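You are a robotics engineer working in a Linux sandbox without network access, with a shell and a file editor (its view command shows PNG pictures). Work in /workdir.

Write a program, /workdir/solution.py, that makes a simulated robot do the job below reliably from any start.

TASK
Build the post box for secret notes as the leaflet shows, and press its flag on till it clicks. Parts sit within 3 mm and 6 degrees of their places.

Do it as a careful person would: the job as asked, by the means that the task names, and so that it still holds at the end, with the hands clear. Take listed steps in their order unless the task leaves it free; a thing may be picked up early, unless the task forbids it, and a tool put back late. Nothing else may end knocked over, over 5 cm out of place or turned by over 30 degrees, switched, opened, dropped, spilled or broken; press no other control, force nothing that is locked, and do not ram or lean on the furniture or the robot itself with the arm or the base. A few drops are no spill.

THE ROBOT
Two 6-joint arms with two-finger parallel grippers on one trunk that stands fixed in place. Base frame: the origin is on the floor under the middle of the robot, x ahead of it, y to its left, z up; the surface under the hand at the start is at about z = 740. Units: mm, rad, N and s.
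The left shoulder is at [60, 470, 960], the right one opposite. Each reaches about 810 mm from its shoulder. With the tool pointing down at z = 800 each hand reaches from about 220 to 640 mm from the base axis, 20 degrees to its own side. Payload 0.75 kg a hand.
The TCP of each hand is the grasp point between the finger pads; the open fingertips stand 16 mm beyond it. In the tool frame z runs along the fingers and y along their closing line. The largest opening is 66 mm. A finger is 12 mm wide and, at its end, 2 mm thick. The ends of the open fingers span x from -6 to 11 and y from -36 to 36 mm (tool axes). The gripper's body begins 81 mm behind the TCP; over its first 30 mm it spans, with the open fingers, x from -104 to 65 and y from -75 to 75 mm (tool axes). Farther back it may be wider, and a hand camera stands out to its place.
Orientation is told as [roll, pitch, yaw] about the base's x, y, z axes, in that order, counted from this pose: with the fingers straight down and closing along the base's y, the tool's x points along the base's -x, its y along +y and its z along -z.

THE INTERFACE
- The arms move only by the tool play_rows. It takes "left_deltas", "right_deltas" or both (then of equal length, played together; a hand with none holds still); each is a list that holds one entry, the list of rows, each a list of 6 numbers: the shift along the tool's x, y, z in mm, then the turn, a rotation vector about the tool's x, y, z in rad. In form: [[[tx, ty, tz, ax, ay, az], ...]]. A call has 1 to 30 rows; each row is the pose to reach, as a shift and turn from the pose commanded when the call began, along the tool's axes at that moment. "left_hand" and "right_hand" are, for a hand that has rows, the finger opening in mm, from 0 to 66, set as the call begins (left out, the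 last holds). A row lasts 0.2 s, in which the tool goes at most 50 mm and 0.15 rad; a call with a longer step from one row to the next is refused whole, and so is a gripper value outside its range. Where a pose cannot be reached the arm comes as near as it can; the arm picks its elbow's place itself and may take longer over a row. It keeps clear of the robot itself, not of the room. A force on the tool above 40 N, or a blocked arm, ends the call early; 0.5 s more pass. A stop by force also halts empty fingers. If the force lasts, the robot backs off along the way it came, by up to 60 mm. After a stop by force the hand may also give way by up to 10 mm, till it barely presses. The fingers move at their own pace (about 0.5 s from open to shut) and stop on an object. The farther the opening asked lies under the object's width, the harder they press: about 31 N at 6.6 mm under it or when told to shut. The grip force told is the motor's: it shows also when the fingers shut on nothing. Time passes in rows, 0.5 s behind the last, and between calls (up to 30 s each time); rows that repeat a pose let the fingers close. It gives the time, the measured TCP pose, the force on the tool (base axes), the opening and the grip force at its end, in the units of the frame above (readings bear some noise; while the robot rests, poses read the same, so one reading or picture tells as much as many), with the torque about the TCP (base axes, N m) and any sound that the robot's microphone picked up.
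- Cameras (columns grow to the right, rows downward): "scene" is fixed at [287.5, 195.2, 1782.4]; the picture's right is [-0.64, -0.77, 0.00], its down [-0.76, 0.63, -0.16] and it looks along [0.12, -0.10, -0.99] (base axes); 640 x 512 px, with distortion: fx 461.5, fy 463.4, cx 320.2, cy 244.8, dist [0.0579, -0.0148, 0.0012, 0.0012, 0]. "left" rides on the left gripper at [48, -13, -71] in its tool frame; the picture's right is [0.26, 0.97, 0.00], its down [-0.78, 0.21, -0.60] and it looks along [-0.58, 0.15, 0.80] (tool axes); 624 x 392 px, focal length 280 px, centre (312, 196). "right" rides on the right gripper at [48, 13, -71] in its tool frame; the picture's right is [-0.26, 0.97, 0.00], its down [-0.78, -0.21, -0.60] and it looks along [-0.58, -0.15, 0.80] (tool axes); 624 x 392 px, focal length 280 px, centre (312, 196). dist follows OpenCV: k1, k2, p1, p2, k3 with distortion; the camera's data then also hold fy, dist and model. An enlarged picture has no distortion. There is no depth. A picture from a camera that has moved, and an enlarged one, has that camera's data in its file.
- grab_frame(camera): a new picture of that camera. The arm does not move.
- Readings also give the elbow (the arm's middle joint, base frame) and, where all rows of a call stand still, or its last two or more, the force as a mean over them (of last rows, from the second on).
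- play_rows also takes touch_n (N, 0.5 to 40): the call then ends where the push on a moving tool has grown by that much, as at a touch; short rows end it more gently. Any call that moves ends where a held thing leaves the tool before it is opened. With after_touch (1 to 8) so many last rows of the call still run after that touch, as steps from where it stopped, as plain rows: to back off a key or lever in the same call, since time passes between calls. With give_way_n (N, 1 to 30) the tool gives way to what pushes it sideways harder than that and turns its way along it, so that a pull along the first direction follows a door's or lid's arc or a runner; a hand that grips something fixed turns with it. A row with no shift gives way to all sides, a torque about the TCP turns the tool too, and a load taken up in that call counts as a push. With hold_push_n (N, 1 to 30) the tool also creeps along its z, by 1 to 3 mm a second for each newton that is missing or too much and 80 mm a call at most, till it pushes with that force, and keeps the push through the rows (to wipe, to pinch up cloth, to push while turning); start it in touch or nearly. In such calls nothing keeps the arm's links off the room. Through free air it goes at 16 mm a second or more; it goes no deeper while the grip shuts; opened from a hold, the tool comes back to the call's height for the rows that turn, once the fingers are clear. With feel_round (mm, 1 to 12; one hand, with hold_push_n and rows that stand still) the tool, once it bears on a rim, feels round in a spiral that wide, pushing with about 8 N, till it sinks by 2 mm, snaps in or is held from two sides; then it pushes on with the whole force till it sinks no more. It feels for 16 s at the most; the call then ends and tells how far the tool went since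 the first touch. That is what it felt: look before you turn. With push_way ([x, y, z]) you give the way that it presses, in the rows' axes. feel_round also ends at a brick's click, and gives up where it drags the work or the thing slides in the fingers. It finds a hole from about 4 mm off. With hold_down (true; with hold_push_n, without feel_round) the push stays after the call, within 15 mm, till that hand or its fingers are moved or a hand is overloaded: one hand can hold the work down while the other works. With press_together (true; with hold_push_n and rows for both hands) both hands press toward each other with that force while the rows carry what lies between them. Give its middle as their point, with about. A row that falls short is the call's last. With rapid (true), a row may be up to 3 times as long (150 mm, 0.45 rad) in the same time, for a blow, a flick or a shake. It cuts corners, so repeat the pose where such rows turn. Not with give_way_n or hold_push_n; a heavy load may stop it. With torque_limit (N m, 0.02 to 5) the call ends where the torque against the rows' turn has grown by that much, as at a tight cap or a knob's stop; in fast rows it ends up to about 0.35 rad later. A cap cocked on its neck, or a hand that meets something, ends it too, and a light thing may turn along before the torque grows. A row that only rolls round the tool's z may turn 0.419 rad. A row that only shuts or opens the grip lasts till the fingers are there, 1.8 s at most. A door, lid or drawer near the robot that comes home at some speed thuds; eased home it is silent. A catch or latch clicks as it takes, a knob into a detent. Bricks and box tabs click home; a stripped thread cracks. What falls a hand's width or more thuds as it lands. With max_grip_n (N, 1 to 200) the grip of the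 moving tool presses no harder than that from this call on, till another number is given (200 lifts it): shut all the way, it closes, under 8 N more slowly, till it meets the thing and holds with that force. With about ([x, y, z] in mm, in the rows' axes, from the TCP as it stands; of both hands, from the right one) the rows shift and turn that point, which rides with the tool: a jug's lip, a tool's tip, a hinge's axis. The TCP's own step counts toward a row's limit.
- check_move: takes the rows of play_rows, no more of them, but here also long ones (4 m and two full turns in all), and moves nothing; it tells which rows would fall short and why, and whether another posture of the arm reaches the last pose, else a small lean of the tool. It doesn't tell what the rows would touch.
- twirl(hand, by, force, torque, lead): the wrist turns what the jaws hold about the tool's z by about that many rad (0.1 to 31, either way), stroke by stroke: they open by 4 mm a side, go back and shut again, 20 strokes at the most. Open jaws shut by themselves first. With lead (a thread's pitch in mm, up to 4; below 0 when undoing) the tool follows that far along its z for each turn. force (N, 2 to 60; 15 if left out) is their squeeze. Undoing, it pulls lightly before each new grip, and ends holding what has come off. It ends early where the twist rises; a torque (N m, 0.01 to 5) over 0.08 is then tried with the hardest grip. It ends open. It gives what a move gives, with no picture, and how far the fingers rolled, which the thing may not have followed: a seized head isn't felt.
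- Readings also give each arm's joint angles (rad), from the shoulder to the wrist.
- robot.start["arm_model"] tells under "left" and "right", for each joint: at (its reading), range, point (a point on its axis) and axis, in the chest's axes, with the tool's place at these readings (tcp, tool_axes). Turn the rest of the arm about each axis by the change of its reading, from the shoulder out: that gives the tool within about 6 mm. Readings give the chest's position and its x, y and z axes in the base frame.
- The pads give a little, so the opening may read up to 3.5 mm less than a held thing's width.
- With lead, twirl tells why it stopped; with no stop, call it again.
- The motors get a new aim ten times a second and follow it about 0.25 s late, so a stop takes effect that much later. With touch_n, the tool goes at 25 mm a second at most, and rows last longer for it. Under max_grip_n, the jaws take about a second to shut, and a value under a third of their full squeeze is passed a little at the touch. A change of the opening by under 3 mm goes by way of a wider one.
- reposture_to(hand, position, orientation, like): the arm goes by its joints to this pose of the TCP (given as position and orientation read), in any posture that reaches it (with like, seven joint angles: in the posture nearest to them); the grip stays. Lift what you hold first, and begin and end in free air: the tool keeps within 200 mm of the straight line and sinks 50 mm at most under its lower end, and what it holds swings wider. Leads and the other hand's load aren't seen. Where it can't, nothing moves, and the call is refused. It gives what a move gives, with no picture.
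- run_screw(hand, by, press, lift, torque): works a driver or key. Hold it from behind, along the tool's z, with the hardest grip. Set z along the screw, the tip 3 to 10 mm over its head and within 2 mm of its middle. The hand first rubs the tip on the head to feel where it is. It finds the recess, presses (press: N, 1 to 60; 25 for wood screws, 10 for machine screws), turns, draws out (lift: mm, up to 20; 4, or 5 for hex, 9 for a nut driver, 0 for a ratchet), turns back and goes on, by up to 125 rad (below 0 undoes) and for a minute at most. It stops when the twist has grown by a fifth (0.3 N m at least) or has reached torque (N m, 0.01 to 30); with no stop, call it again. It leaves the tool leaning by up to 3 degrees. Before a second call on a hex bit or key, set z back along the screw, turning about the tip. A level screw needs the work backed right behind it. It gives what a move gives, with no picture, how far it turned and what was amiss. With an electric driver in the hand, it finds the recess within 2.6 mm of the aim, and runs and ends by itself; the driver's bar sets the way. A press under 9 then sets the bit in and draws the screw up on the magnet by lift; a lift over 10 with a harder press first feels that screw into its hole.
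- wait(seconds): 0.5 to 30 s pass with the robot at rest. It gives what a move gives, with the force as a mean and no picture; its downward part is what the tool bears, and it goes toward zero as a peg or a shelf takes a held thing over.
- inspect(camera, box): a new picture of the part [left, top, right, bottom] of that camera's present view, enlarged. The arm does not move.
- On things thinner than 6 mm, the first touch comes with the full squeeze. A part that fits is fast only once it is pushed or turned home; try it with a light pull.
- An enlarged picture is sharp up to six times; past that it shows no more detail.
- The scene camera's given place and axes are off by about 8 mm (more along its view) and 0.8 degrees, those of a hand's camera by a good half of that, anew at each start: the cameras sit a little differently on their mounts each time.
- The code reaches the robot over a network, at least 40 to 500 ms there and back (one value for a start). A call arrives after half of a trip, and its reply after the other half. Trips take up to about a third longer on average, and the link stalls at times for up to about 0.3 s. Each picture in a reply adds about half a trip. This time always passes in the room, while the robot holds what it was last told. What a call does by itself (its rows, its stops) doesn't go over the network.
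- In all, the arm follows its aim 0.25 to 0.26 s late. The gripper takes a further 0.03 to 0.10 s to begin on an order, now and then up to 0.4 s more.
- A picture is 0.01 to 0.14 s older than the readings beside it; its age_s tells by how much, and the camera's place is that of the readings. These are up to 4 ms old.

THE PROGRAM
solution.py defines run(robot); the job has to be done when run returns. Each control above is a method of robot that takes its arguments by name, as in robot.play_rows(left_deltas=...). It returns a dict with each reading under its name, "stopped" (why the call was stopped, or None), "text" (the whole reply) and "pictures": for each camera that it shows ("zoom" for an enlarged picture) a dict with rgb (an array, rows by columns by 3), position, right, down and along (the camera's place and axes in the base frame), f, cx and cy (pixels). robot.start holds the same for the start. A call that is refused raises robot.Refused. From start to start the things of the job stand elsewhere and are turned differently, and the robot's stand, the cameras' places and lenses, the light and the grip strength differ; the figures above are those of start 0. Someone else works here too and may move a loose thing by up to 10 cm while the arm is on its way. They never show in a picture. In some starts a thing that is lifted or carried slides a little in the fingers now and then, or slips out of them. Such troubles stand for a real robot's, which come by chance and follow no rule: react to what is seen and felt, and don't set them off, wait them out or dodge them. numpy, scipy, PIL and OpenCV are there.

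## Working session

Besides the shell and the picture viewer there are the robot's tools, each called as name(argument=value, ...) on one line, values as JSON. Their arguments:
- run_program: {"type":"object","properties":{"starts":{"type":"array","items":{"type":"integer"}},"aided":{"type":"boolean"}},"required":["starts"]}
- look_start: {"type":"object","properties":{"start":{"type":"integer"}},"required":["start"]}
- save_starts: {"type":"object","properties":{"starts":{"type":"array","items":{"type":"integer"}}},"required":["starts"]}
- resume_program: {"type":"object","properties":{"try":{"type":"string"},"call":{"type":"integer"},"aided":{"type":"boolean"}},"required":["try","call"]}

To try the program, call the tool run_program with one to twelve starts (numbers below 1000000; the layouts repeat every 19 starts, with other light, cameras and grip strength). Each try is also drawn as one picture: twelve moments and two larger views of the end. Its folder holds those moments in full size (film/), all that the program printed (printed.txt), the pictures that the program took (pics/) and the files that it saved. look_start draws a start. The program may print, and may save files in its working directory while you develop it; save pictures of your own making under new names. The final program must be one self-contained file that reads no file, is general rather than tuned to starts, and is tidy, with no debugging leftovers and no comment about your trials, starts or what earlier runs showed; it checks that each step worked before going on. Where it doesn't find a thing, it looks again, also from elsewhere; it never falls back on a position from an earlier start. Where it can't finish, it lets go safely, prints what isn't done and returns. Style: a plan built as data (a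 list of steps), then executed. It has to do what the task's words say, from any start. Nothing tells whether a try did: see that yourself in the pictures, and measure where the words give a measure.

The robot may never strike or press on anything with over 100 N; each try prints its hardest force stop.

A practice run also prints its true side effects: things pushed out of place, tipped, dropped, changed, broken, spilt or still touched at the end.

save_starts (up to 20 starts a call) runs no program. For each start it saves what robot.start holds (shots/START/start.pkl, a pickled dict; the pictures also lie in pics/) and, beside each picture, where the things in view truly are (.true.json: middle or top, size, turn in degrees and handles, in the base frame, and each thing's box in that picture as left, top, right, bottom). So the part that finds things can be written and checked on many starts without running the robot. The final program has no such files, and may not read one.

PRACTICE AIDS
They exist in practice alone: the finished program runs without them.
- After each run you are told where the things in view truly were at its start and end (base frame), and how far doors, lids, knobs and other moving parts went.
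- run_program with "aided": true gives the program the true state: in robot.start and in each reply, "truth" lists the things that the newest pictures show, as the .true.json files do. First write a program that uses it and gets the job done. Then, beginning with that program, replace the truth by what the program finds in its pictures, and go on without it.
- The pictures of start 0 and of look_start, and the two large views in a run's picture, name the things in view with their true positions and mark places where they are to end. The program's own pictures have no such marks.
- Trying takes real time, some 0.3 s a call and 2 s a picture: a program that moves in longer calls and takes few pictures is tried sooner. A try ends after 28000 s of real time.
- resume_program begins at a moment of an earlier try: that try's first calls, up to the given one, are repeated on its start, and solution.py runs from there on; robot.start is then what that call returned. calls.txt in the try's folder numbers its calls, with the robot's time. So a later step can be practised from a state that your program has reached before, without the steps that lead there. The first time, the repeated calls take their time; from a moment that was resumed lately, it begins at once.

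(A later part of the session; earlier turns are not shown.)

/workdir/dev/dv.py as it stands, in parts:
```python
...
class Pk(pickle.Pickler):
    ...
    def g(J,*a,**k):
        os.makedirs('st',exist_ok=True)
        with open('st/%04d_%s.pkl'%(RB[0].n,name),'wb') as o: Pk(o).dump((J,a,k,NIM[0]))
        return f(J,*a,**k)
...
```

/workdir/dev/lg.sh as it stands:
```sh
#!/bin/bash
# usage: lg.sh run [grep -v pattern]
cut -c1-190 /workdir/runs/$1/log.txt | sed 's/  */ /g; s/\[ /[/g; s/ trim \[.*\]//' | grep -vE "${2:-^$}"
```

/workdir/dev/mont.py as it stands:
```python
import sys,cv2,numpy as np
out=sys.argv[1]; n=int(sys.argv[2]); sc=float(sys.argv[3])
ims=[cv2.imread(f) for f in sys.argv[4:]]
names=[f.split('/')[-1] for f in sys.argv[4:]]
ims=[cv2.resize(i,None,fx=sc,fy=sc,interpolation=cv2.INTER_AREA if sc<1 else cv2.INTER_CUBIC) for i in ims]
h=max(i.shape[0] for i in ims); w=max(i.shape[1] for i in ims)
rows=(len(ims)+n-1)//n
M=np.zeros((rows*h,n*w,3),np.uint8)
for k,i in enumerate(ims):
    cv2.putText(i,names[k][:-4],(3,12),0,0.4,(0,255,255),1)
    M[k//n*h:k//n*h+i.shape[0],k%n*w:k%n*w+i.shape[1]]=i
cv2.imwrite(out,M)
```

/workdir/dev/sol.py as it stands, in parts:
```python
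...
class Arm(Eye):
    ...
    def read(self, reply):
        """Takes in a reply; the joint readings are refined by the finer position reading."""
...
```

View /workdir/runs/039_start150/film.png

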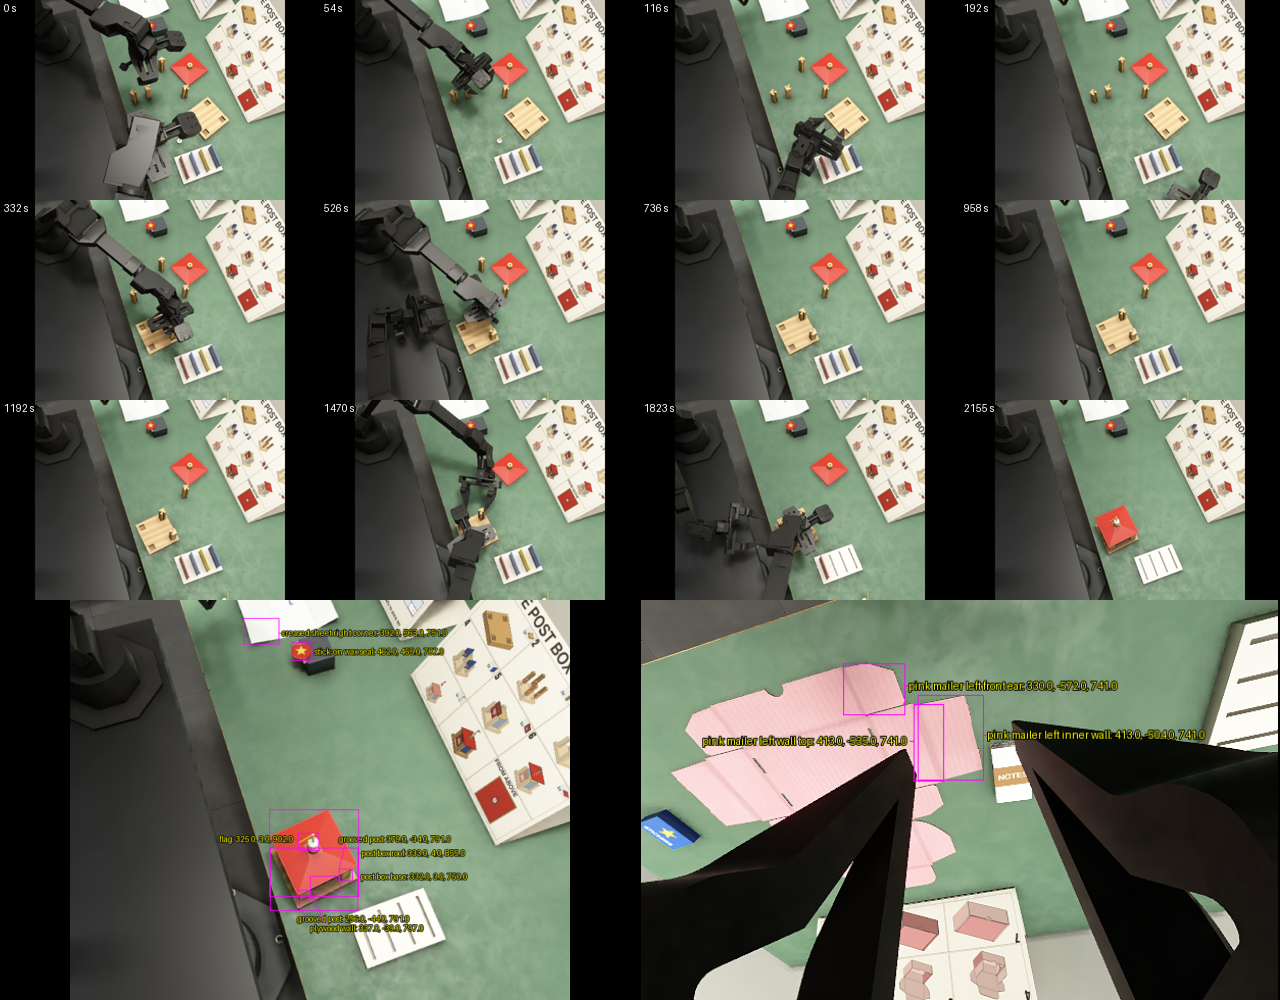

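```bash
cd /workdir; dev/lg.sh 039_start150 "sink" | awk '$1>=215 && $1<=480 || /^[a-zA-Z]/ || /call/' | head -150
```

```text
stand the second post in the base: can't make out the post at the box
stand the third post in the base: the post slipped out of the fingers
 219 605 v047 sight 0.90 scene base [332.92 -2.57 743.67] -82.9
 220 605 v048 sight 0.71 scene rack [434.14 -158.58 742.55] -0.4
 221 605 v049 sight 0.76 scene roof [553.67 213.46 744.62] 19.4
 222 605 v050 sight 0.92 scene post [488.82 107.34 738.71] -98.9
 223 605 v051 sight 0.77 scene flag [468.7 -300.28 747.46] -29.9
 225 605 v052 sight 0.37 scene post [300.07 -113.17 739.85] 6.5
 226 605 v053 sight 0.44 scene post [288.82 -52.69 717.39] -84.6
 227 605 v054 sight 0.84 scene post [235.01 -29.15 740.01] -0.3
 228 605 v055 sight 0.43 scene post [235.66 -204.41 740. ] 89.6
 229 605 v056 sight 0.24 scene post [238.04 -74.34 740.03] -58.3
 231 605 v057 fallen 0.80 scene post [300.93 -82.24 779.82] [-0.1 0.99 0.11]
 231 605 v058 clutter 847
 231 605 edge 252.0
 236 639 v059 study 0.49 post [300.99 -75.93 768.63] [-0.08 0.95 0.3 ]
 236 639 v060 study 0.89 post [301.87 -79.71 765.68] [-0.12 0.91 0.39]
 236 639 foot [297.55 -49. 780.18] [296.66 -38.54 783.08] [307.08 -120.88 748.29]
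 236 639 righting right post [0. 0. 14.] 77.0
 238 646 v061 spot 0.92 0.92 [297.21 -37.75 783.47] -0.0
 242 654 r down [0.86 -0.52 0.08 -0.18 -0.15 0.08] F [-1.4 -3.1 1.8] w 35.6
 243 656 r closed [2.28 0.94 0.89 0.12 -0.46 -0.05] F [-0.2 -0.7 1.3] w 19.2
 249 676 r put [364.65 -315.32 772.39] F [-0.9 -0.4 1.4] w 19.3
 250 678 r put [364.77 -315.22 770.37] F [0.2 0.8 1. ] w 19.3
 251 680 r put [364.42 -314.97 767.41] F [-0.8 -0.7 0.7] w 19.3
 252 682 r put [365.08 -314.97 765.38] F [0.2 -0.8 2. ] w 19.3
 253 684 r put [365.92 -314.46 765.32] F [-0.4 0.2 4.9] w 19.3
 259 706 v062 spot 0.92 0.92 [374.37 -300.44 751.25] -0.3
 259 706 righting right post [0. 0. 76.] 90.0
 263 724 v063 spot 0.88 0.88 [375.03 -300.42 751.33] -0.1
 267 732 r down [0.53 0.56 -0.71 -0.1 -0.14 0.37] F [2.1 0.2 -2.4] w 36.1
 268 734 r closed [0.83 0.74 -0.84 -0.02 -0.34 0.38] F [3.1 1. -0.1] w 18.9
stand the third post in the base: the post slipped out of the fingers
 273 747 v064 sight 0.94 scene base [332.97 -2.52 743.52] -82.9
 274 747 v065 sight 0.69 scene rack [434. -158.56 742.49] -0.4
 275 747 v066 sight 0.77 scene roof [553.68 213.47 744.59] 19.4
 276 747 v067 sight 0.93 scene post [488.75 107.23 739.09] -98.9
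 277 747 v068 sight 0.77 scene flag [468.56 -300.25 748.09] -29.9
 279 747 v069 sight 0.85 scene post [235.02 -27.15 740.01] -0.3
 280 747 v070 sight 0.43 scene post [235.66 -204.41 740. ] 89.6
 281 747 v071 sight 0.47 scene post [236.34 -83.65 740.03] 89.6
 282 747 v072 sight 0.44 scene post [236.1 -118.26 740.04] 89.7
 283 747 v073 sight 0.43 scene post [235.8 -175.67 740. ] 89.7
 285 747 v074 fallen 0.35 scene post [459.53 -172.05 769.75] [0.03 -0.98 -0.19]
 287 747 v075 fallen 0.64 scene post [282.9 -32.15 789.37] [0.12 -0.99 -0.03]
 289 747 v076 fallen 0.83 scene post [234.89 -172.72 770. ] [0.01 1. 0. ]
 291 747 v077 fallen 0.83 scene post [235.1 -96.72 770. ] [0.01 0.98 0.2 ]
 293 747 v078 fallen 0.83 scene post [235.23 -124.53 770. ] [-0.01 -0.98 -0.2 ]
 295 747 v079 fallen 0.83 scene post [234.72 -161.8 770. ] [0.01 1. 0. ]
 295 747 v080 clutter 848
 295 747 edge 252.0
 300 795 v081 study 0.34 post [267.83 -7.84 800.2 ] [0.18 -0.8 0.57]
 300 795 v082 study 0.54 post [254.96 0.88 801.49] [0.13 -0.88 0.46]
 305 812 v083 sight 0.24 left post [744.74 115.17 737.41] -56.9
 306 812 v084 sight 0.25 left post [728.18 139.78 745.45] -96.2
 307 812 v085 sight 0.11 left post [367.92 -208.61 739.83] 121.6
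 308 812 v086 sight 0.56 left post [369.48 -308.73 737.25] -118.3
 309 812 v087 sight 0.23 left post [735.07 140.28 738.93] -97.8
 311 812 v088 fallen 0.44 left post [350.68 -288.26 781.13] [0.45 0.89 0.06]
 313 812 v089 fallen 0.36 left post [711.55 121.23 757.83] [-0.82 0.34 0.46]
 315 812 v090 fallen 0.20 left post [721.44 140.38 793.98] [0.16 0.01 0.99]
 317 812 v091 fallen 0.59 left post [352.21 -336.18 747.75] [-0.49 -0.87 0.03]
 319 812 v092 fallen 0.49 left post [353.74 -335.34 748.61] [-0.45 -0.89 0.03]
 321 812 v093 fallen 0.31 left post [763.97 115.5 749.72] [-0.99 0.04 -0.13]
 325 852 v094 sight 0.25 right post [369.22 -310.6 751.59] 150.7
 326 852 v095 sight 0.33 right post [441.14 -386.58 743.85] -96.1
 327 852 v096 sight 0.12 right post [407.37 -352. 737.54] -56.1
 329 852 v097 fallen 0.79 right post [352.69 -345.41 753.93] [0.5 0.87 -0.02]
 331 852 v098 fallen 0.79 right post [352.51 -346.16 753.28] [-0.5 -0.87 0.02]
 333 852 v099 fallen 0.47 right post [438.67 -414.18 771.76] [-0.1 -0.86 0.5 ]
 335 852 v100 fallen 0.76 right post [351.91 -346.94 753.34] [0.5 0.87 -0.02]
 339 883 v101 sight 0.34 left post [705.16 264.23 752.14] -29.0
 341 883 v102 fallen 0.11 left post [429.4 -205.3 770.77] [0.96 -0.18 0.19]
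 343 883 v103 fallen 0.57 left post [674.99 263.75 833.82] [0.22 0.02 0.98]
 347 906 v104 sight 0.41 right post [360.02 -305.13 717.88] 60.3
 348 906 v105 sight 0.21 right post [343.13 -354.35 746.62] -120.0
 349 906 v106 sight 0.22 right post [354.03 -341.23 733.24] 135.7
 350 906 v107 sight 0.22 right post [446.95 -387.2 741.19] -96.1
 351 906 v108 sight 0.36 right post [446.71 -381.98 744.74] -97.9
 353 906 v109 fallen 0.92 right post [355.12 -341.11 750.09] [0.5 0.86 -0.05]
 call 357 play_rows right hand out of reach, approached as far as the arm can: row 19 (row 19: the arm would meet the robot's body; short by 6.0 mm and 0.14 rad)
 360 938 v110 study 0.95 post [350.63 -341. 750.85] [0.5 0.87 0.01]
 360 938 v111 study 0.88 post [350.61 -340.97 750.93] [0.5 0.87 0.01]
 360 938 foot [375.72 -300.2 775.75] [373. -301.96 751.19] [328.25 -380.04 750.51]
 360 938 righting right post [0. 0. 76.] 90.0
 362 947 v112 spot 0.89 0.89 [374.77 -301.61 751.21] -0.2
 365 954 r down [-0.29 0.46 0.6 -0.13 -0.34 0.84] F [0.7 1. 1.6] w 35.8
 366 956 r closed [-0.58 0.28 0.27 -0.16 -0.26 0.83] F [-0.3 1.8 4. ] w 19.3
 call 368 play_rows STOPPED stopped in row 1 (right hand): the held thing left the tool; the commanded pose is now the measured one
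stand the third post in the base: the post slipped out of the fingers
 373 971 v113 sight 0.94 scene base [332.97 -2.53 743.52] -82.9
 374 971 v114 sight 0.70 scene rack [433.87 -158.64 742.83] -0.4
 375 971 v115 sight 0.76 scene roof [553.67 213.47 744.6 ] 19.4
 376 971 v116 sight 0.93 scene post [488.84 107.38 738.69] -98.9
 377 971 v117 sight 0.77 scene flag [468.75 -300.29 747.15] -29.9
 379 971 v118 sight 0.84 scene post [235.03 -26.3 740. ] -0.3
 380 971 v119 sight 0.43 scene post [235.66 -204.41 740. ] 89.6
 381 971 v120 sight 0.47 scene post [236.34 -83.62 740.05] 89.6
 382 971 v121 sight 0.44 scene post [236.08 -118.09 739.96] 89.7
 383 971 v122 sight 0.47 scene post [235.97 -140.44 740.06] 89.6
 385 971 v123 fallen 0.36 scene post [459.66 -176.11 769.65] [-0. -1. 0.]
 387 971 v124 fallen 0.64 scene post [282.9 -32.15 789.37] [-0.12 0.99 0.03]
 389 971 v125 fallen 0.83 scene post [234.63 -172.09 770. ] [0.01 1. 0. ]
 391 971 v126 fallen 0.83 scene post [235.14 -93.87 770.01] [0.01 0.98 0.2 ]
 393 971 v127 fallen 0.83 scene post [235.28 -110.04 770. ] [0.01 0.98 0.2 ]
 395 971 v128 fallen 0.83 scene post [234.73 -159.45 770.01] [0.01 1. -0. ]
 395 971 v129 clutter 847
 395 971 edge 252.0
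 401 1029 v130 study 0.52 post [278.29 -28.68 785.75] [-0.12 0.99 -0. ]
 401 1029 v131 study 0.34 post [277.02 -28.45 793.14] [-0.12 0.99 0.08]
 406 1044 v132 sight 0.23 left post [734.39 111.2 740.63] -26.8
 407 1044 v133 sight 0.24 left post [730.74 140.03 743.57] -96.4
 408 1044 v134 sight 0.53 left post [365.65 -308.23 738.54] -118.1
 409 1044 v135 sight 0.11 left post [360.38 -200.37 745.52] 89.2
 410 1044 v136 sight 0.24 left post [708.71 139.8 757.32] -22.7
 412 1044 v137 fallen 0.68 left post [349.09 -339.45 745.49] [0.47 0.88 0.01]
 414 1044 v138 fallen 0.28 left post [700.1 47.26 804.75] [0.03 0.12 0.99]
 416 1044 v139 fallen 0.25 left post [707.08 125.61 764.43] [0.78 -0.29 -0.56]
 418 1044 v140 fallen 0.59 left post [348.83 -334.47 748.66] [0.46 0.89 -0.03]
 420 1044 v141 fallen 0.53 left post [348.76 -332.63 749.86] [-0.46 -0.89 0.03]
 422 1044 v142 fallen 0.31 left post [655.61 145.71 810.49] [-0.86 0.05 0.51]
 426 1086 v143 sight 0.27 right post [366.52 -314.32 747.5 ] 151.9
 427 1086 v144 sight 0.25 right post [447.45 -389.2 740.08] -80.2
 428 1086 v145 sight 0.11 right post [403.51 -345.78 738.71] -57.5
 429 1086 v146 sight 0.60 right post [712.27 -27.97 739.27] -77.7
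 431 1086 v147 fallen 0.74 right post [349.35 -348.77 753.24] [0.48 0.88 -0.03]
 433 1086 v148 fallen 0.76 right post [348.95 -349.33 753.09] [0.48 0.88 -0.03]
 435 1086 v149 fallen 0.41 right post [474.1 -391.25 770.39] [0.91 -0.1 0.41]
 437 1086 v150 fallen 0.79 right post [348.53 -350.39 752.5 ] [0.48 0.88 -0.03]
 439 1086 v151 fallen 0.63 right post [685.68 -44.65 803.77] [0.02 -0.11 0.99]
 443 1126 v152 sight 0.49 left post [718.75 268.38 743.66] 2.0
 444 1126 v153 sight 0.23 left post [669.92 271.53 739.99] -91.9
 446 1126 v154 fallen 0.04 left post [398.11 -133.56 771.8 ] [-0.12 0.99 0. ]
 448 1126 v155 fallen 0.66 left post [672.21 264.46 835.16] [0.22 0.01 0.98]
 450 1126 v156 fallen 0.63 left post [676.13 264.22 837.41] [0.22 0. 0.98]
 454 1156 v157 sight 0.41 right post [357.39 -307.72 716.03] 151.1
 455 1156 v158 sight 0.19 right post [342.23 -357.89 741.89] 137.2
 456 1156 v159 sight 0.27 right post [351.53 -307.12 735.9 ] 175.2
 457 1156 v160 sight 0.31 right post [447.87 -384.33 739.3 ] -97.9
 458 1156 v161 sight 0.28 right post [446.63 -387.55 742.87] -95.6
 460 1156 v162 fallen 0.87 right post [350.43 -342.99 754.33] [-0.48 -0.88 -0. ]
 465 1182 v163 study 0.84 post [348.55 -342.57 749.39] [-0.48 -0.88 -0. ]
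 465 1182 v164 study 0.90 post [348.39 -343.79 751.19] [-0.48 -0.88 -0. ]
 465 1182 foot [371.95 -300.62 776.32] [369.87 -304.25 751.26] [326.91 -383.34 751.12]
 465 1182 righting right post [0. 0. 76.] 90.0
 468 1196 v165 spot 0.87 0.87 [371.73 -303.52 751.78] -0.1
 471 1202 r down [-0.58 0.26 0.01 0.16 -0.01 0.01] F [0.3 0.2 1.2] w 36.1
 472 1204 r closed [-0.57 -0.85 -0.26 -0.05 -0.17 -0.26] F [0. 0.2 3.1] w 18.6
 call 805 play_rows heard: snap
The post box is built.
```

```bash
cd /workdir; dev/lg.sh 039_start150 "sink" | awk '$1>=165 && $1<=219 || $1>=472 && $1<=540' | head -90; cd runs/039_start150; python ../../dev/mont.py /tmp/a.png 3 0.7 v058.jpg v069.jpg v076.jpg v061.jpg v063.jpg v112.jpg
```

```text
 165 455 v036 sight 0.69 scene rack [433.82 -158.65 742.91] -0.4
 166 455 v037 sight 0.76 scene roof [553.7 213.5 744.54] 19.4
 167 455 v038 sight 0.92 scene post [488.77 107.27 738.98] -98.9
 168 455 v039 sight 0.91 scene post [442.74 250.18 744.78] -148.0
 169 455 v040 sight 0.77 scene flag [468.56 -300.25 748.09] -29.9
 170 455 v041 clutter 847
 170 455 edge 252.0
 170 455 build left post 0.47 [291.33 470.18 944.43] [42. 42. 6.] [0. 0. 62.] 10.0
 178 497 v042 gauge part [0.82, 0.87] box [0.9, 0.87] (0, 12) base [334.55 -2.86 740.1 ] 6.98
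 184 507 v043 gauge part [0.83, 0.87] box [0.9, 0.89] (0, 5.0) base [334.44 -2.77 740.11] 6.95
 184 507 l ready [0.69 -0.25 22.25 -0.05 0.01 -0.06] F [0.3 -1. 0.3] w 19.1
 191 522 v044 gauge part [0.77, 0.73] box [0.89, 0.83] (0, 5.0) base [334.41 -2.75 740.24] 7.03
 191 522 l tried [-0.11 -0.19 8.55 0.1 0.1 0.01] F [-0.7 1.2 1. ] w 19.1 8.6
 198 536 v045 examine 0.94 0.9 0.9 [-0.35 0.21 0.16] [0.03 0.09 -0.11]
 198 536 build left post 0.19 [443.67 252.65 740. ] [42. -42. 6.] [0. 0. 62.] 10.0
 202 554 v046 spot 0.86 0.86 [445.19 249. 741.3 ] 0.1
 209 566 l down [-0.94 -0.81 -0.11 0.01 0.26 -0.06] F [-1.3 0.4 -1.5] w 35.9
 210 567 l closed [-0.18 -1.22 0.82 -0.17 0.13 0.03] F [-1.1 -0.4 0.5] w 19.4
 219 605 v047 sight 0.90 scene base [332.92 -2.57 743.67] -82.9
 472 1204 r closed [-0.57 -0.85 -0.26 -0.05 -0.17 -0.26] F [0. 0.2 3.1] w 18.6
 481 1252 r put [377.5 -312.85 828.11] F [-2.8 0. 2.2] w 18.6
 482 1254 r put [378.18 -313.23 825.43] F [-2.7 0. 1.7] w 18.6
 483 1256 r put [377.22 -313.03 822.56] F [-3. 0.7 1.4] w 18.6
 484 1258 r put [376.84 -313.19 820.94] F [-3.6 0. 4. ] w 18.6
 485 1260 r put [377.61 -313.73 821.35] F [-6. -0.6 8.7] w 18.6
 486 1263 r put [377.71 -313.84 821.33] F [-6. -1.1 14.9] w 18.6
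 491 1277 v166 spot 0.86 0.86 [371.26 -300.05 740. ] 0.8
 491 1277 build left post 0.02 [488.53 106.9 740. ] [-42. -42. 6.] [0. 0. 62.] 10.0
 494 1290 v167 spot 0.86 0.86 [489.45 106.42 739.62] -0.3
 500 1300 l down [-0.1 0.78 -0.72 0.14 0.17 0.24] F [-2.4 1.9 0.8] w 35.9
 501 1302 l closed [0.2 0.88 -0.6 0.19 0.05 0.08] F [-1. 1.1 0.1] w 19.0
 508 1323 v168 gauge part [0.76, 0.78] box [0.83, 0.95] (0, 12) base [334.66 -0.84 740.48] -82.91
 516 1337 v169 gauge part [0.76, 0.78] box [0.81, 0.95] (0, 5.0) base [334.75 -0.93 740.7 ] -83.01
 516 1337 l ready [0.08 -0.74 24.15 -0.02 -0.45 -0.55] F [0.6 -0.9 0.9] w 19.0
 523 1352 v170 gauge part [0.66, 0.61] box [0.78, 0.95] (0, 5.0) base [334.56 -0.75 740.38] -83.02
 523 1352 l tried [0.32 -0.37 12.23 0.11 0.14 0.12] F [-1.2 4.3 7.1] w 18.9 12.3
 530 1368 v171 gauge part [0.72, 0.74] box [0.83, 0.96] (0, 5.0) base [333.18 1.61 740.62] -83.1
 530 1368 l ready [3.24 1.13 23.4 0.05 -1.18 0.1 ] F [-1.3 -0.8 1. ] w 18.9
 536 1381 v172 gauge part [0.62, 0.66] box [0.75, 0.95] (0, 5.0) base [332.77 1.32 740.72] -83.28
 536 1381 l tried [0.08 -0.02 9.39 -0.3 -0.5 -0.21] F [-1.7 0.8 1.6] w 18.9 9.5
```

View /tmp/a.png

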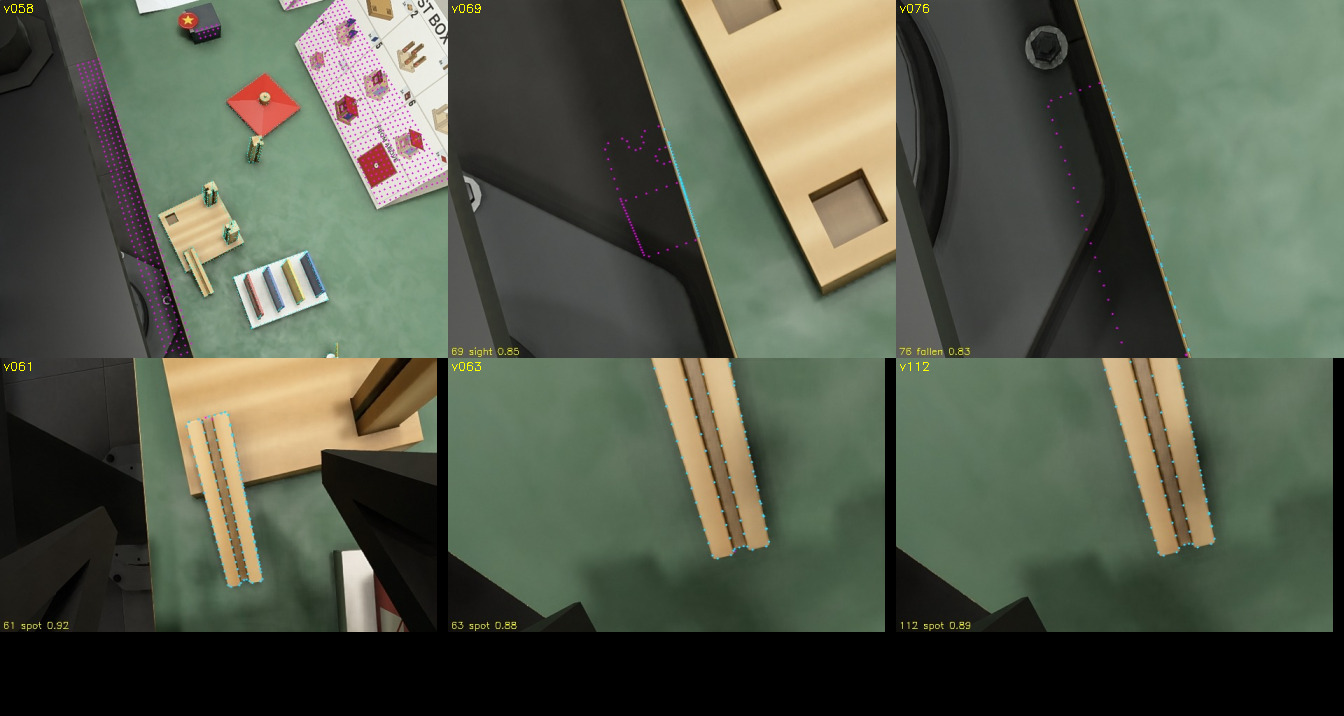

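```bash
cd /workdir; dev/lg.sh 039_start159 | awk '/build right flag/,0' | head -60; echo; dev/lg.sh 039_start153 "sink| sight | put " | awk '/examine/{n++} n>=9' | head -120
```

```text
 543 1485 build right flag 0.81 [546.73 -153.9 740. ] [0. 0. 132.] [0. 0. 13.5] 19.0
 547 1505 v091 spot 0.72 0.72 [547.07 -157.14 740.8 ] 0.1
 554 1517 r down [0.1 -1.76 -2.17 -0.33 0.01 -0.06] F [1.9 0.8 -2.7] w 33.4
 555 1519 r closed [0.66 -0.03 0. 0.11 -0.14 -0.27] F [2.9 2.3 0.1] w 17.1
 562 1542 v092 gauge part [0.74, 0.69] box [0.83, 0.81] (0, 12) base [333.26 71. 740.25] -90.64
 565 1554 r sink [-0.37 1.71 21.06 -0.06 0.01 0.21] F [-2.4 -3.7 0.4] w 16.8
 566 1557 r sink [-0.92 -2.15 17.45 -0.91 -0.01 0. ] F [0.4 1.1 1.7] w 16.8
 568 1557 v093 gauge part [0.59, 0.71] box [0.73, 0.8] (0, 5.0) base [333.34 70.84 740.56] -90.5
 568 1557 r ready [-0.63 -2.7 16.9 -0.12 0.29 -0.3 ] F [0.4 1.1 1.7] w 16.8
 569 1565 r sink [-0.1 -0.49 11.36 0.65 0.09 -0.21] F [-0.5 -0.9 1.9] w 16.8
 570 1567 r sink [-0.27 -0.35 9.29 0.62 0.13 -0.31] F [1.3 0.7 0.5] w 16.8
 571 1570 r sink [-0.28 0.54 7.58 0.88 0.11 -0.14] F [0.1 -0.5 1. ] w 16.8
 572 1573 r sink [-0.34 0.13 2.28 0.96 0.11 -0.11] F [-1.6 -0.9 0.7] w 16.8
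 574 1573 v094 gauge part [0.48, 0.56] box [0.74, 0.84] (0, 30) base [333. 70.94 740.5 ] -90.47
 574 1573 r tried [-0.4 0.28 2.29 0.64 0.14 -0.12] F [-1.6 -0.9 0.7] w 16.8 2.3
 call 575 play_rows heard: snap
 575 1585 r sink [-0.44 -1.4 0.28 0.24 0.26 0.25] F [0.7 0.5 2.5] w 16.8
 579 1590 v095 examine 0.82 0.73 0.76 [-0.59 -0.86 0.56] [0.06 -0.23 -5.44]
The post box is built.
real time 1644 cpu 238

 438 1191 v068 examine 0.91 0.87 0.88 [-1.64 1.22 -0.09] [-0.13 -0.67 -0.04]
 441 1204 v069 spot 0.71 0.71 [603.74 81.49 741.84] -1.5
 444 1211 l down [0.12 -0.82 0.3 0.02 -0.02 0.14] F [-6.5 4. 1.3] w 34.1
 445 1213 l closed [1.94 -2.1 0.44 -0.27 -0.48 0.18] F [0.4 0.7 1.5] w 16.6
 462 1262 v070 spot 0.69 0.69 [414.04 198.77 740.7 ] -4.4
 462 1262 build left flag 0.3 [414.04 198.77 740. ] [0. 0. 132.] [0. 0. 13.5] 10.0
 464 1269 v071 spot 0.72 0.72 [414.88 198.15 741.63] 0.6
 467 1276 l down [-0.17 -0.69 0.83 0.07 0.09 0.08] F [-3. 1.6 1.2] w 33.6
 468 1278 l closed [1.37 -0.81 0.66 -0.14 -0.03 0.26] F [-2.4 1.7 1.2] w 17.3
 475 1306 v072 gauge part [0.46, 0.57] box [0.8, 0.84] (0, 30) base [325.55 -2.32 740.31] -174.43
 481 1322 v073 gauge part [0.51, 0.62] box [0.76, 0.86] (0, 5.0) base [325.87 -2.6 740.24] -174.38
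 481 1322 l ready [0.22 0.72 16.56 0.18 0.15 -0. ] F [-0.2 0.4 0.4] w 17.3
 488 1339 v074 gauge part [0.57, 0.56] box [0.76, 0.86] (0, 5.0) base [326.41 -2.51 741.1 ] -174.41
 488 1339 l tried [-0.4 0.4 -0.06 0.95 1.1 -0.07] F [0.7 -2.2 1.4] w 17.3 0.1
 492 1347 v075 gauge part [0.44, 0.33] box [0.78, 0.85] (0, 30) base [326.13 -2.38 740.14] -174.45
 492 1347 l pressed [0.94 0.67 -2.41 9.89 10.17 -0.03] F [-1. 0.2 5.7] w 17.3 -1.4
 499 1373 v076 gauge part [0.5, 0.23] box [0.73, 0.82] (0, 30) base [326.13 -2.38 740.14] -174.45
press the flag on till it clicks: can't make out the flag at the box
 506 1400 v079 clutter 886
 506 1400 edge 244.0
 506 1400 build left flag 1.22 [299.23 468.78 977.85] [0. 0. 132.] [0. 0. 13.5] 14.0
 511 1421 v080 gauge part [0.47, 0.28] box [0.78, 0.86] (0, 30) base [325.48 -0.87 740. ] -174.39
press the flag on till it clicks: can't make out the flag at the box
 call 513 play_rows STOPPED stopped in row 14 (left hand): the held thing left the tool; the commanded pose is now the measured one
 call 513 play_rows heard: thud
press the flag on till it clicks: the flag slipped out of the fingers
 529 1453 v088 fallen 0.34 scene flag [261.37 42.22 788.25] [-0.24 0.21 0.95]
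 531 1453 v089 fallen 0.41 scene flag [417.29 -402.12 787.24] [-0.97 0.25 -0.05]
 533 1453 v090 fallen 0.44 scene flag [265.6 -6.22 788.9 ] [-0.17 -0.41 0.9 ]
 535 1453 v091 fallen 0.85 scene flag [417.06 108.42 760.77] [-0.18 0.98 -0. ]
 535 1453 v092 clutter 887
 535 1453 edge 244.0
 540 1496 v093 study 0.72 flag [419.37 108.62 746.97] [-0.18 0.98 -0. ]
 540 1496 v094 study 0.73 flag [419.36 108.64 747.05] [-0.18 0.98 -0. ]
 540 1496 righting left flag [0. 0. 11.] 50.0
 543 1512 v095 spot 0.63 0.63 [416.81 78.76 751.58] 0.3
 547 1520 l down [0.32 0.55 -1.26 0.49 0.09 -0.13] F [-1. 1.4 0.1] w 34.2
 548 1522 l closed [1.21 -1.04 0.04 -0.07 0.1 0.13] F [-0.1 0. 0.4] w 16.7
 568 1590 v096 spot 0.83 0.83 [413.05 200.89 741.16] -0.0
 568 1590 build left flag 0.25 [413.05 200.89 740. ] [0. 0. 132.] [0. 0. 13.5] 10.0
 570 1597 v097 spot 0.68 0.68 [414.27 200.44 740.85] 0.0
 573 1604 l down [0.14 0.69 -0.24 0.04 -0.05 0.09] F [-2.4 2. 0.9] w 33.7
 574 1606 l closed [1.2 0.02 -0.22 -0.21 -0.32 0.08] F [-1. 0.6 2. ] w 17.0
 580 1624 v098 gauge part [0.32, 0.3] box [0.71, 0.86] (0, 30) base [327.25 -0.58 740.1 ] -174.22
 588 1642 v099 gauge part [0.47, 0.46] box [0.82, 0.85] (0, 30) base [327.35 -0.84 740.19] -174.07
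 588 1642 l ready [-1.28 7.98 8.39 -2.86 0.17 0.05] F [1. -1.3 3.6] w 17.1
 592 1657 v100 gauge part [0.52, 0.41] box [0.84, 0.85] (0, 30) base [328.11 -0.61 740.44] -173.98
 592 1657 l tried [-1.95 5.89 8.33 -1.1 0.44 0.14] F [-0.5 -0.9 9.1] w 17.1 8.4
 599 1676 v101 gauge part [0.64, 0.53] box [0.82, 0.83] (0, 14) base [327.56 -1.05 740.75] -174.03
 599 1676 l ready [2.76 -11.89 17.96 -0.04 -0.33 0.16] F [0.6 0.5 1. ] w 17.1
 605 1691 v102 gauge part [0.65, 0.53] box [0.84, 0.86] (0, 5.0) base [327.56 -1.29 740.25] -174.01
 605 1691 l tried [1.56 -5.46 7.79 2.15 0.44 -0.48] F [-0.3 -0.5 5.9] w 17.1 7.9
 612 1708 v103 gauge part [0.61, 0.67] box [0.81, 0.86] (0, 5.0) base [327.58 -1.02 740.52] -174.01
 612 1708 l ready [1.51 0.91 14.1 1. -0.4 -0.13] F [-0.4 1.5 0.6] w 17.1
 619 1724 v104 gauge part [0.61, 0.59] box [0.85, 0.87] (0, 5.0) base [327.48 -1.34 740.41] -173.95
 619 1724 l tried [-0.09 0.2 3.31 -0.25 -0.03 -0.41] F [0. -0.9 1.3] w 17.1 3.3
 call 621 play_rows heard: snap
 625 1737 v105 examine 0.85 0.73 0.72 [0.62 -0.77 0.89] [-0.06 0.33 -2.67]
The post box is built.
real time 1792 cpu 282
```

```bash
cd /workdir/runs; python ../dev/mont.py /tmp/a.png 2 0.75 039_start159/v091.jpg 039_start159/v092.jpg 039_start159/v093.jpg 039_start159/v094.jpg 039_start159/v095.jpg; python ../dev/mont.py /tmp/b.png 2 0.75 039_start153/v072.jpg 039_start153/v074.jpg 039_start153/v075.jpg 039_start153/v098.jpg 039_start153/v104.jpg 039_start153/v105.jpg
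```

```text
(no output)
```

View /tmp/a.png

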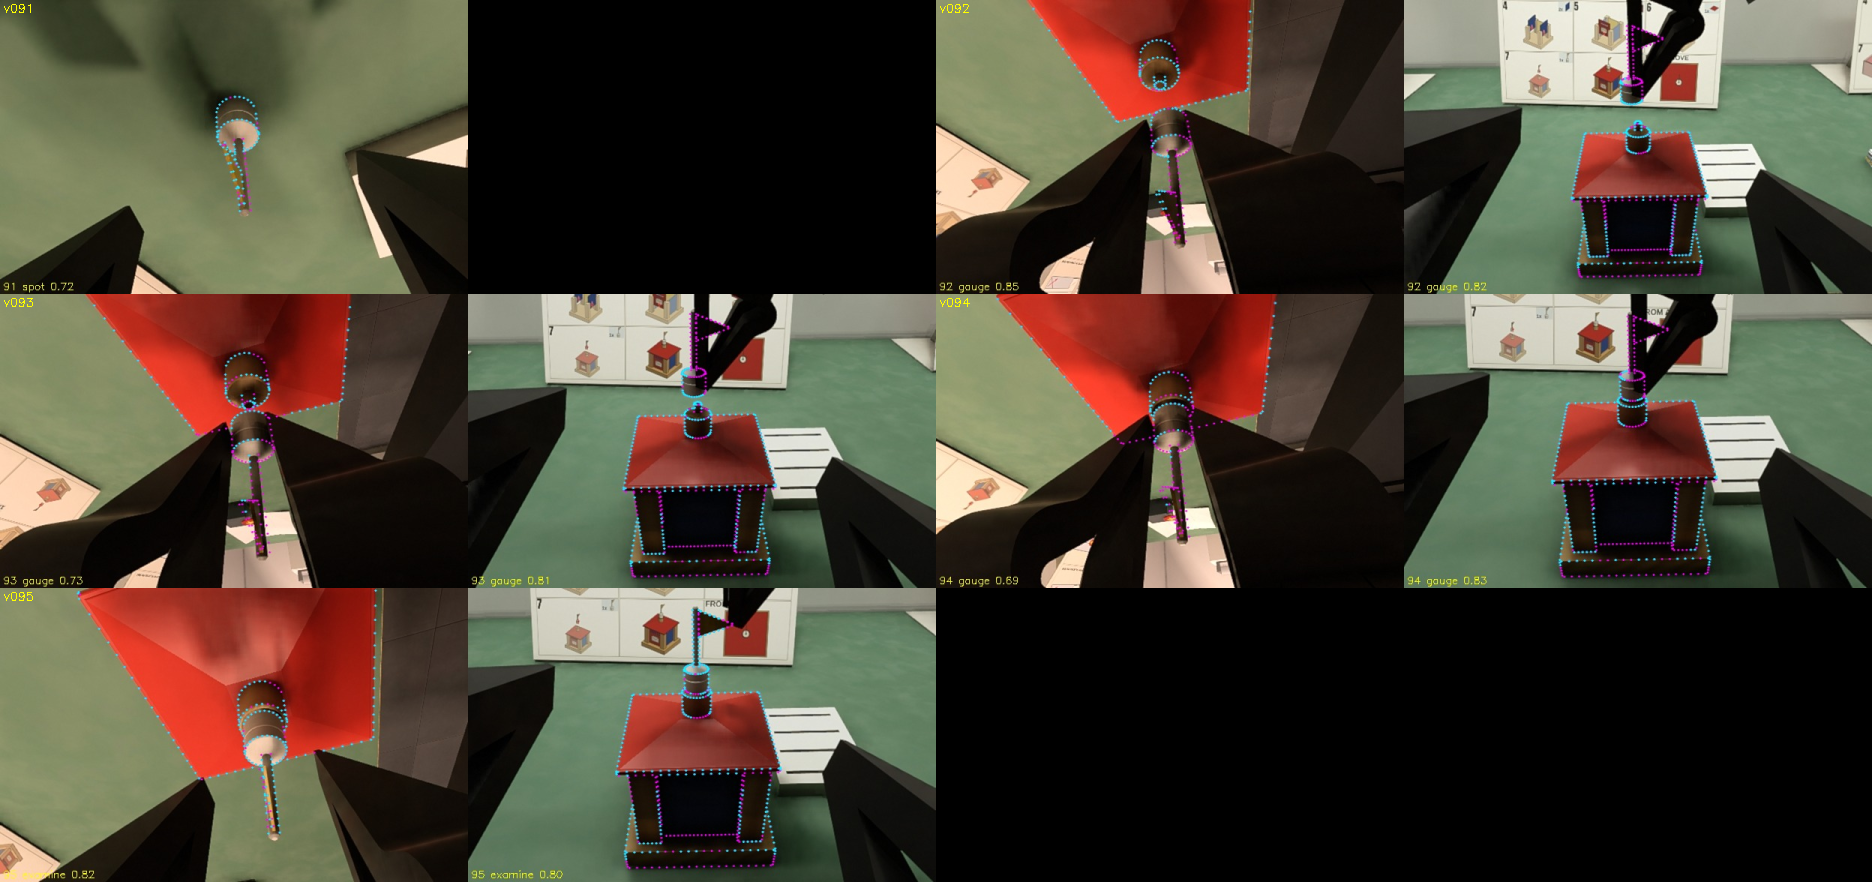

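View /tmp/b.png

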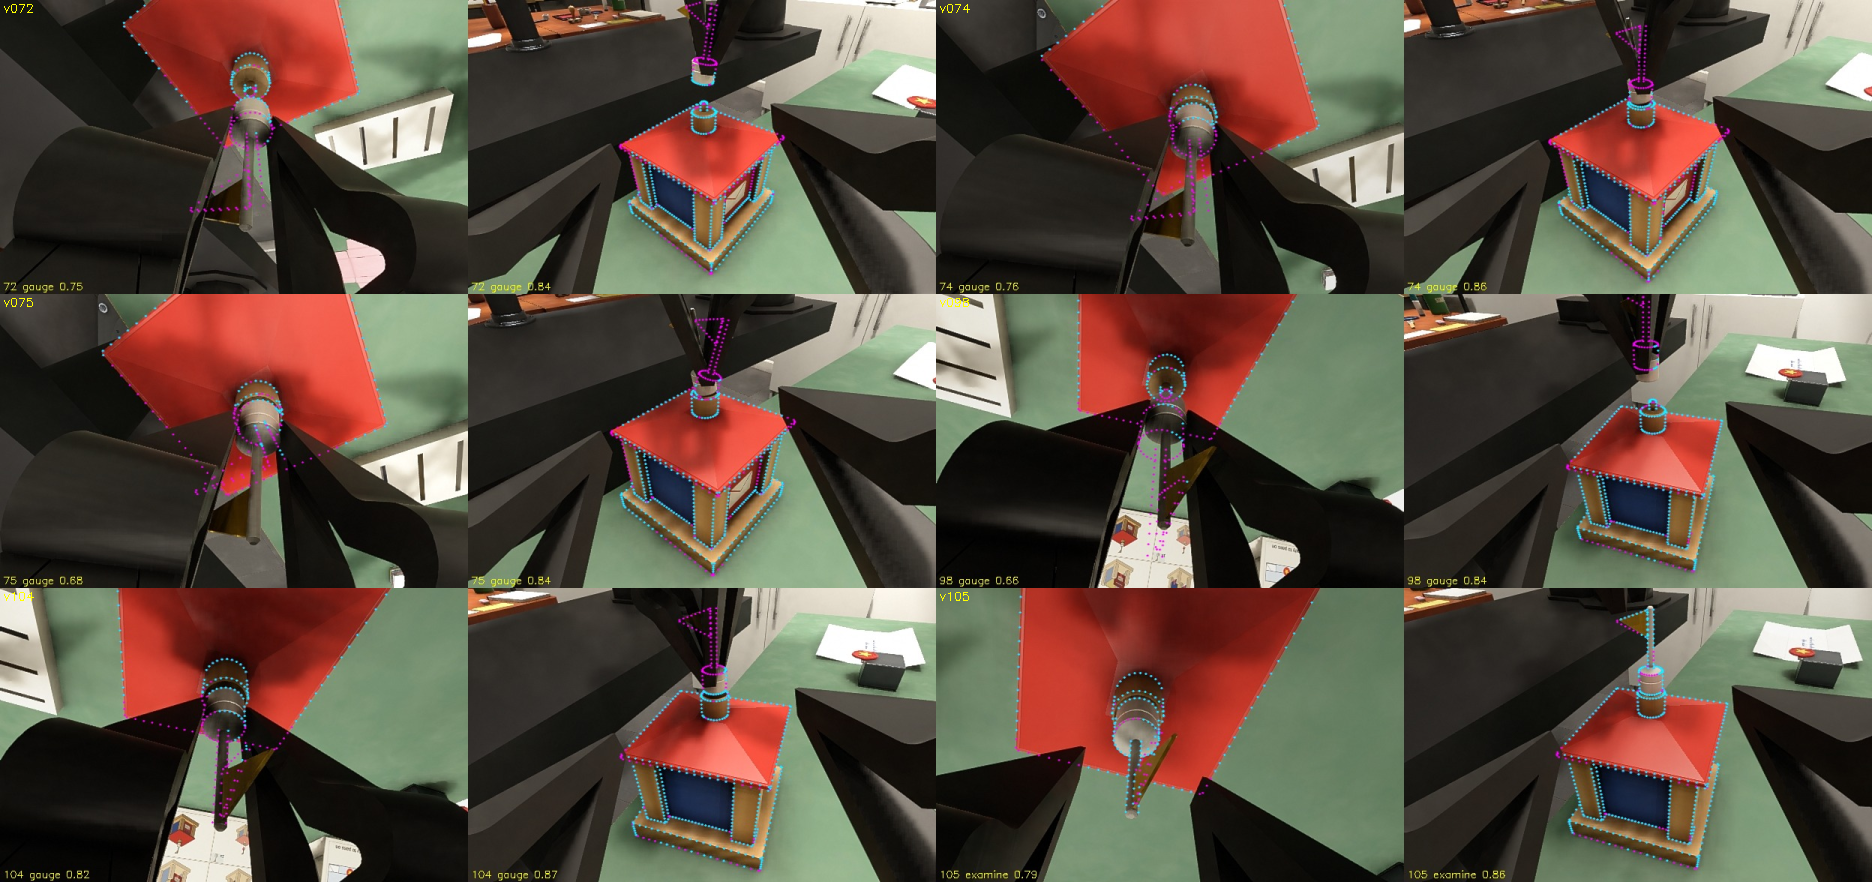

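```bash
cd /workdir; cp solution.py /tmp/sol_039.py; cat > solution.py <<'E'
import numpy as np
from scipy.spatial.transform import Rotation as R
def run(robot):
    s=robot.start
    rot=R.from_euler('xyz',s['right_orientation']).as_matrix()@np.diag([-1,1,-1.])
    up=rot.T@np.array([0,0,1.])
    print(s['right_position'],s['right_orientation'],s['right_torque'],s['right_gripper_width'])
    for k in range(4):
        rows=[[0,0,0,*(up*0.01*(i+1))] for i in range(4)]
        r=robot.play_rows(right_deltas=[rows],about=[0,0,10],torque_limit=0.3)
        print(r['right_position'],r['right_orientation'],r['right_torque'],r['right_contact_force'],r['stopped'])
        print([t for t in r.get('truth',[]) if 'flag' in str(t)[:60] or 'roof' in str(t)[:60]])
    robot.play_rows(right_deltas=[[[0]*6]*4],right_hand=34)
    r=robot.play_rows(right_deltas=[[[0,0,-6*(i+1),0,0,0] for i in range(10)]])
E
sed -n 570,580p runs/039_start159/calls.txt
```

```text
570 1566.9 s play_rows
571 1569.5 s play_rows
572 1572.9 s play_rows
573 1573.4 s inspect
574 1574.1 s inspect
575 1584.7 s play_rows
576 1586.6 s play_rows
577 1589.6 s play_rows
578 1590.0 s inspect
579 1590.7 s inspect
580 1601.4 s play_rows
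```

resume_program(try="039_start159", call=575, aided=true)

```text
start 159: the program ran to its end; ended at 1582 s after 6 calls; force stops 0; side effects: wj wall left on the floor; picture: runs/040_start159/film.png
truly, at the start (base frame, mm): post box base middle [480.0, 84.0, 750.0], turned 31.0 degrees; grooved post middle [302.0, 251.0, 785.0], turned -86.0 degrees; grooved post middle [400.0, 379.0, 785.0], turned -12.0 degrees; grooved post middle [361.0, 248.0, 785.0], turned -114.0 degrees; grooved post middle [423.0, 326.0, 785.0], turned -147.0 degrees; slotted wall middle [378.0, -55.0, 783.0], turned -90.0 degrees; plywood wall middle [454.0, -55.0, 783.0], turned -90.0 degrees; plywood wall middle [416.0, -55.0, 783.0], turned -90.0 degrees; plywood wall middle [492.0, -55.0, 783.0], turned -90.0 degrees; post box roof middle [550.0, 320.0, 765.0], turned -138.0 degrees; flag middle [548.0, -160.0, 769.0], turned 168.0 degrees; pink mailer right front ear middle [330.0, -688.0, 741.0], turned to -0.0 degrees (shut 90.0, open 0.0); pink mailer right outer wall middle [413.0, -694.0, 741.0], turned to -0.0 degrees (shut 90.0, open 0.0); pink mailer right wall top middle [413.0, -725.0, 741.0], turned to 0.0 degrees (shut 90.0, open 0.0); pink mailer front wall middle [329.0, -580.0, 741.0], turned to 0.0 degrees (shut 90.0, open 0.0); pink mailer middle [413.0, -580.0, 741.0], turned -90.0 degrees
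truly, at the end (base frame, mm): post box base middle [332.0, 76.0, 750.0], turned 0.0 degrees; grooved post middle [290.0, 117.0, 791.0], turned -90.0 degrees; grooved post middle [444.0, 122.0, 750.0], turned -39.0 degrees; grooved post middle [449.0, 59.0, 750.0], turned 111.0 degrees; grooved post middle [310.0, 37.0, 770.0], turned -110.0 degrees; slotted wall middle [412.0, 102.0, 768.0], turned -88.0 degrees; plywood wall middle [351.0, -8.0, 761.0], turned -169.0 degrees; plywood wall middle [314.0, 151.0, 2.0], turned 97.0 degrees; plywood wall middle [374.0, 69.0, 772.0], turned -32.0 degrees; post box roof middle [440.0, 44.0, 789.0], turned 103.0 degrees; flag middle [339.0, 128.0, 765.0], turned 26.0 degrees; note bundle middle [445.0, -295.0, 748.0], turned -6.0 degrees
truly, parts that move: pink mailer right front ear turns from 90 (shut) to 0 (open) degrees: -0 at the start, -0 to -0 on the way, -0 at the end; pink mailer right outer wall turns from 90 (shut) to 0 (open) degrees: -0 at the start, -0 to -0 on the way, -0 at the end; pink mailer right wall top turns from 90 (shut) to 0 (open) degrees: 0 at the start, 0 to 0 on the way, 0 at the end; pink mailer front wall turns from 90 (shut) to 0 (open) degrees: 0 at the start, 0 to 0 on the way, 0 at the end; pink mailer left outer wall turns from 90 (shut) to 0 (open) degrees: -0 at the start, -0 to -0 on the way, -0 at the end; pink mailer left wall top turns from 90 (shut) to 0 (open) degrees: 0 at the start, 0 to 0 on the way, 0 at the end; pink mailer left inner wall turns from 90 (shut) to 0 (open) degrees: 0 at the start, 0 to 0 on the way, 0 at the end; creased sheet right corner turns from -180 (shut) to 0 (open) degrees: -16 at the start, -16 to -16 on the way, -16 at the end
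[335.0, 67.2, 898.4] [0.028, -0.376, 1.55] [-0.03, 0.03, 0.0] 16.9
[330.6, 66.9, 894.9] [0.035, -0.373, 1.594] [0.03, -0.02, -0.01] [-2.7, -6.1, -1.4] None
[{'name': 'post box roof', 'centre': [440.0, 44.0, 789.0], 'size': [116.0, 116.0, 50.0], 'yaw': 103.0, 'tilt': 13, 'foot_top_z': [746.0, 831.0]}, {'name': 'flag', 'centre': [330.0, 62.0, 894.0], 'size': [18.0, 35.0, 59.0], 'yaw': 174.0, 'tilt': 1, 'foot_top_z': [864.0, 924.0]}]
[331.0, 68.0, 895.9] [0.031, -0.378, 1.635] [-0.04, 0.02, -0.04] [0.0, 0.5, 0.2] None
[{'name': 'post box roof', 'centre': [440.0, 44.0, 789.0], 'size': [116.0, 116.0, 50.0], 'yaw': 103.0, 'tilt': 13, 'foot_top_z': [746.0, 831.0]}, {'name': 'flag', 'centre': [330.0, 63.0, 895.0], 'size': [18.0, 35.0, 59.0], 'yaw': 177.0, 'tilt': 1, 'foot_top_z': [865.0, 925.0]}]
[330.7, 66.9, 895.1] [0.032, -0.381, 1.676] [-0.05, -0.01, -0.04] [-1.1, -1.9, 0.4] None
[{'name': 'post box roof', 'centre': [440.0, 44.0, 789.0], 'size': [116.0, 116.0, 50.0], 'yaw': 103.0, 'tilt': 13, 'foot_top_z': [746.0, 831.0]}, {'name': 'flag', 'centre': [330.0, 62.0, 894.0], 'size': [18.0, 35.0, 59.0], 'yaw': 179.0, 'tilt': 1, 'foot_top_z': [865.0, 924.0]}]
[330.3, 66.2, 894.4] [0.037, -0.377, 1.714] [0.01, -0.05, -0.03] [-4.2, -7.0, -0.5] None
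[{'name': 'post box roof', 'centre': [440.0, 44.0, 789.0], 'size': [116.0, 116.0, 50.0], 'yaw': 103.0, 'tilt': 13, 'foot_top_z': [746.0, 831.0]}, {'name': 'flag', 'centre': [330.0, 61.0, 894.0], 'size': [18.0, 35.0, 59.0], 'yaw': -179.0, 'tilt': 1, 'foot_top_z': [864.0, 923.0]}]
```

```bash
cd /workdir; cp /tmp/sol_039.py solution.py; cat /tmp/pic.py 2>/dev/null; cat > /tmp/fl.py <<'E'
import glob,re,os,cv2,numpy as np,sys
def pics(d):
    calls=[int(l.split()[0]) for l in open(d+'/calls.txt') if l.split()[-1:]==['inspect']]
    p=sorted(glob.glob(d+'/pics/*_zoom.png'),key=lambda f:int(os.path.basename(f).split('_')[0]))
    return dict(zip(calls,p))
out=[]
for d in sorted(glob.glob('/workdir/runs/03[679]_*')):
    L=open(d+'/log.txt').read().split('\n'); on=False; g=[]
    for l in L:
        if ' build ' in l: on=' flag ' in l
        if on and ' gauge ' in l: g.append(int(l.split()[0]))
    if g:
        P=pics(d); im=cv2.imread(P[g[-1]-1]); im=(255*(im/255.)**0.6).astype(np.uint8)
        im=im[80:,162:462].copy()
        cv2.putText(im,d[-12:],(4,14),0,.45,(0,255,255),1); out.append(im)
print(len(out))
while len(out)%6: out.append(out[0]*0)
cv2.imwrite('/tmp/a.png',np.vstack([np.hstack(out[i:i+6]) for i in range(0,len(out),6)]))
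E
python /tmp/fl.py
```

```text
import sys,glob,os
d=sys.argv[1]
calls=[int(l.split()[0]) for l in open(d+'/calls.txt') if l.split()[-1:]==['inspect']]
pics=sorted(glob.glob(d+'/pics/*_zoom.png'),key=lambda f:int(os.path.basename(f).split('_')[0]))
m=dict(zip(calls,pics)); print(' '.join(m[int(c)] for c in sys.argv[2:]))
29
```

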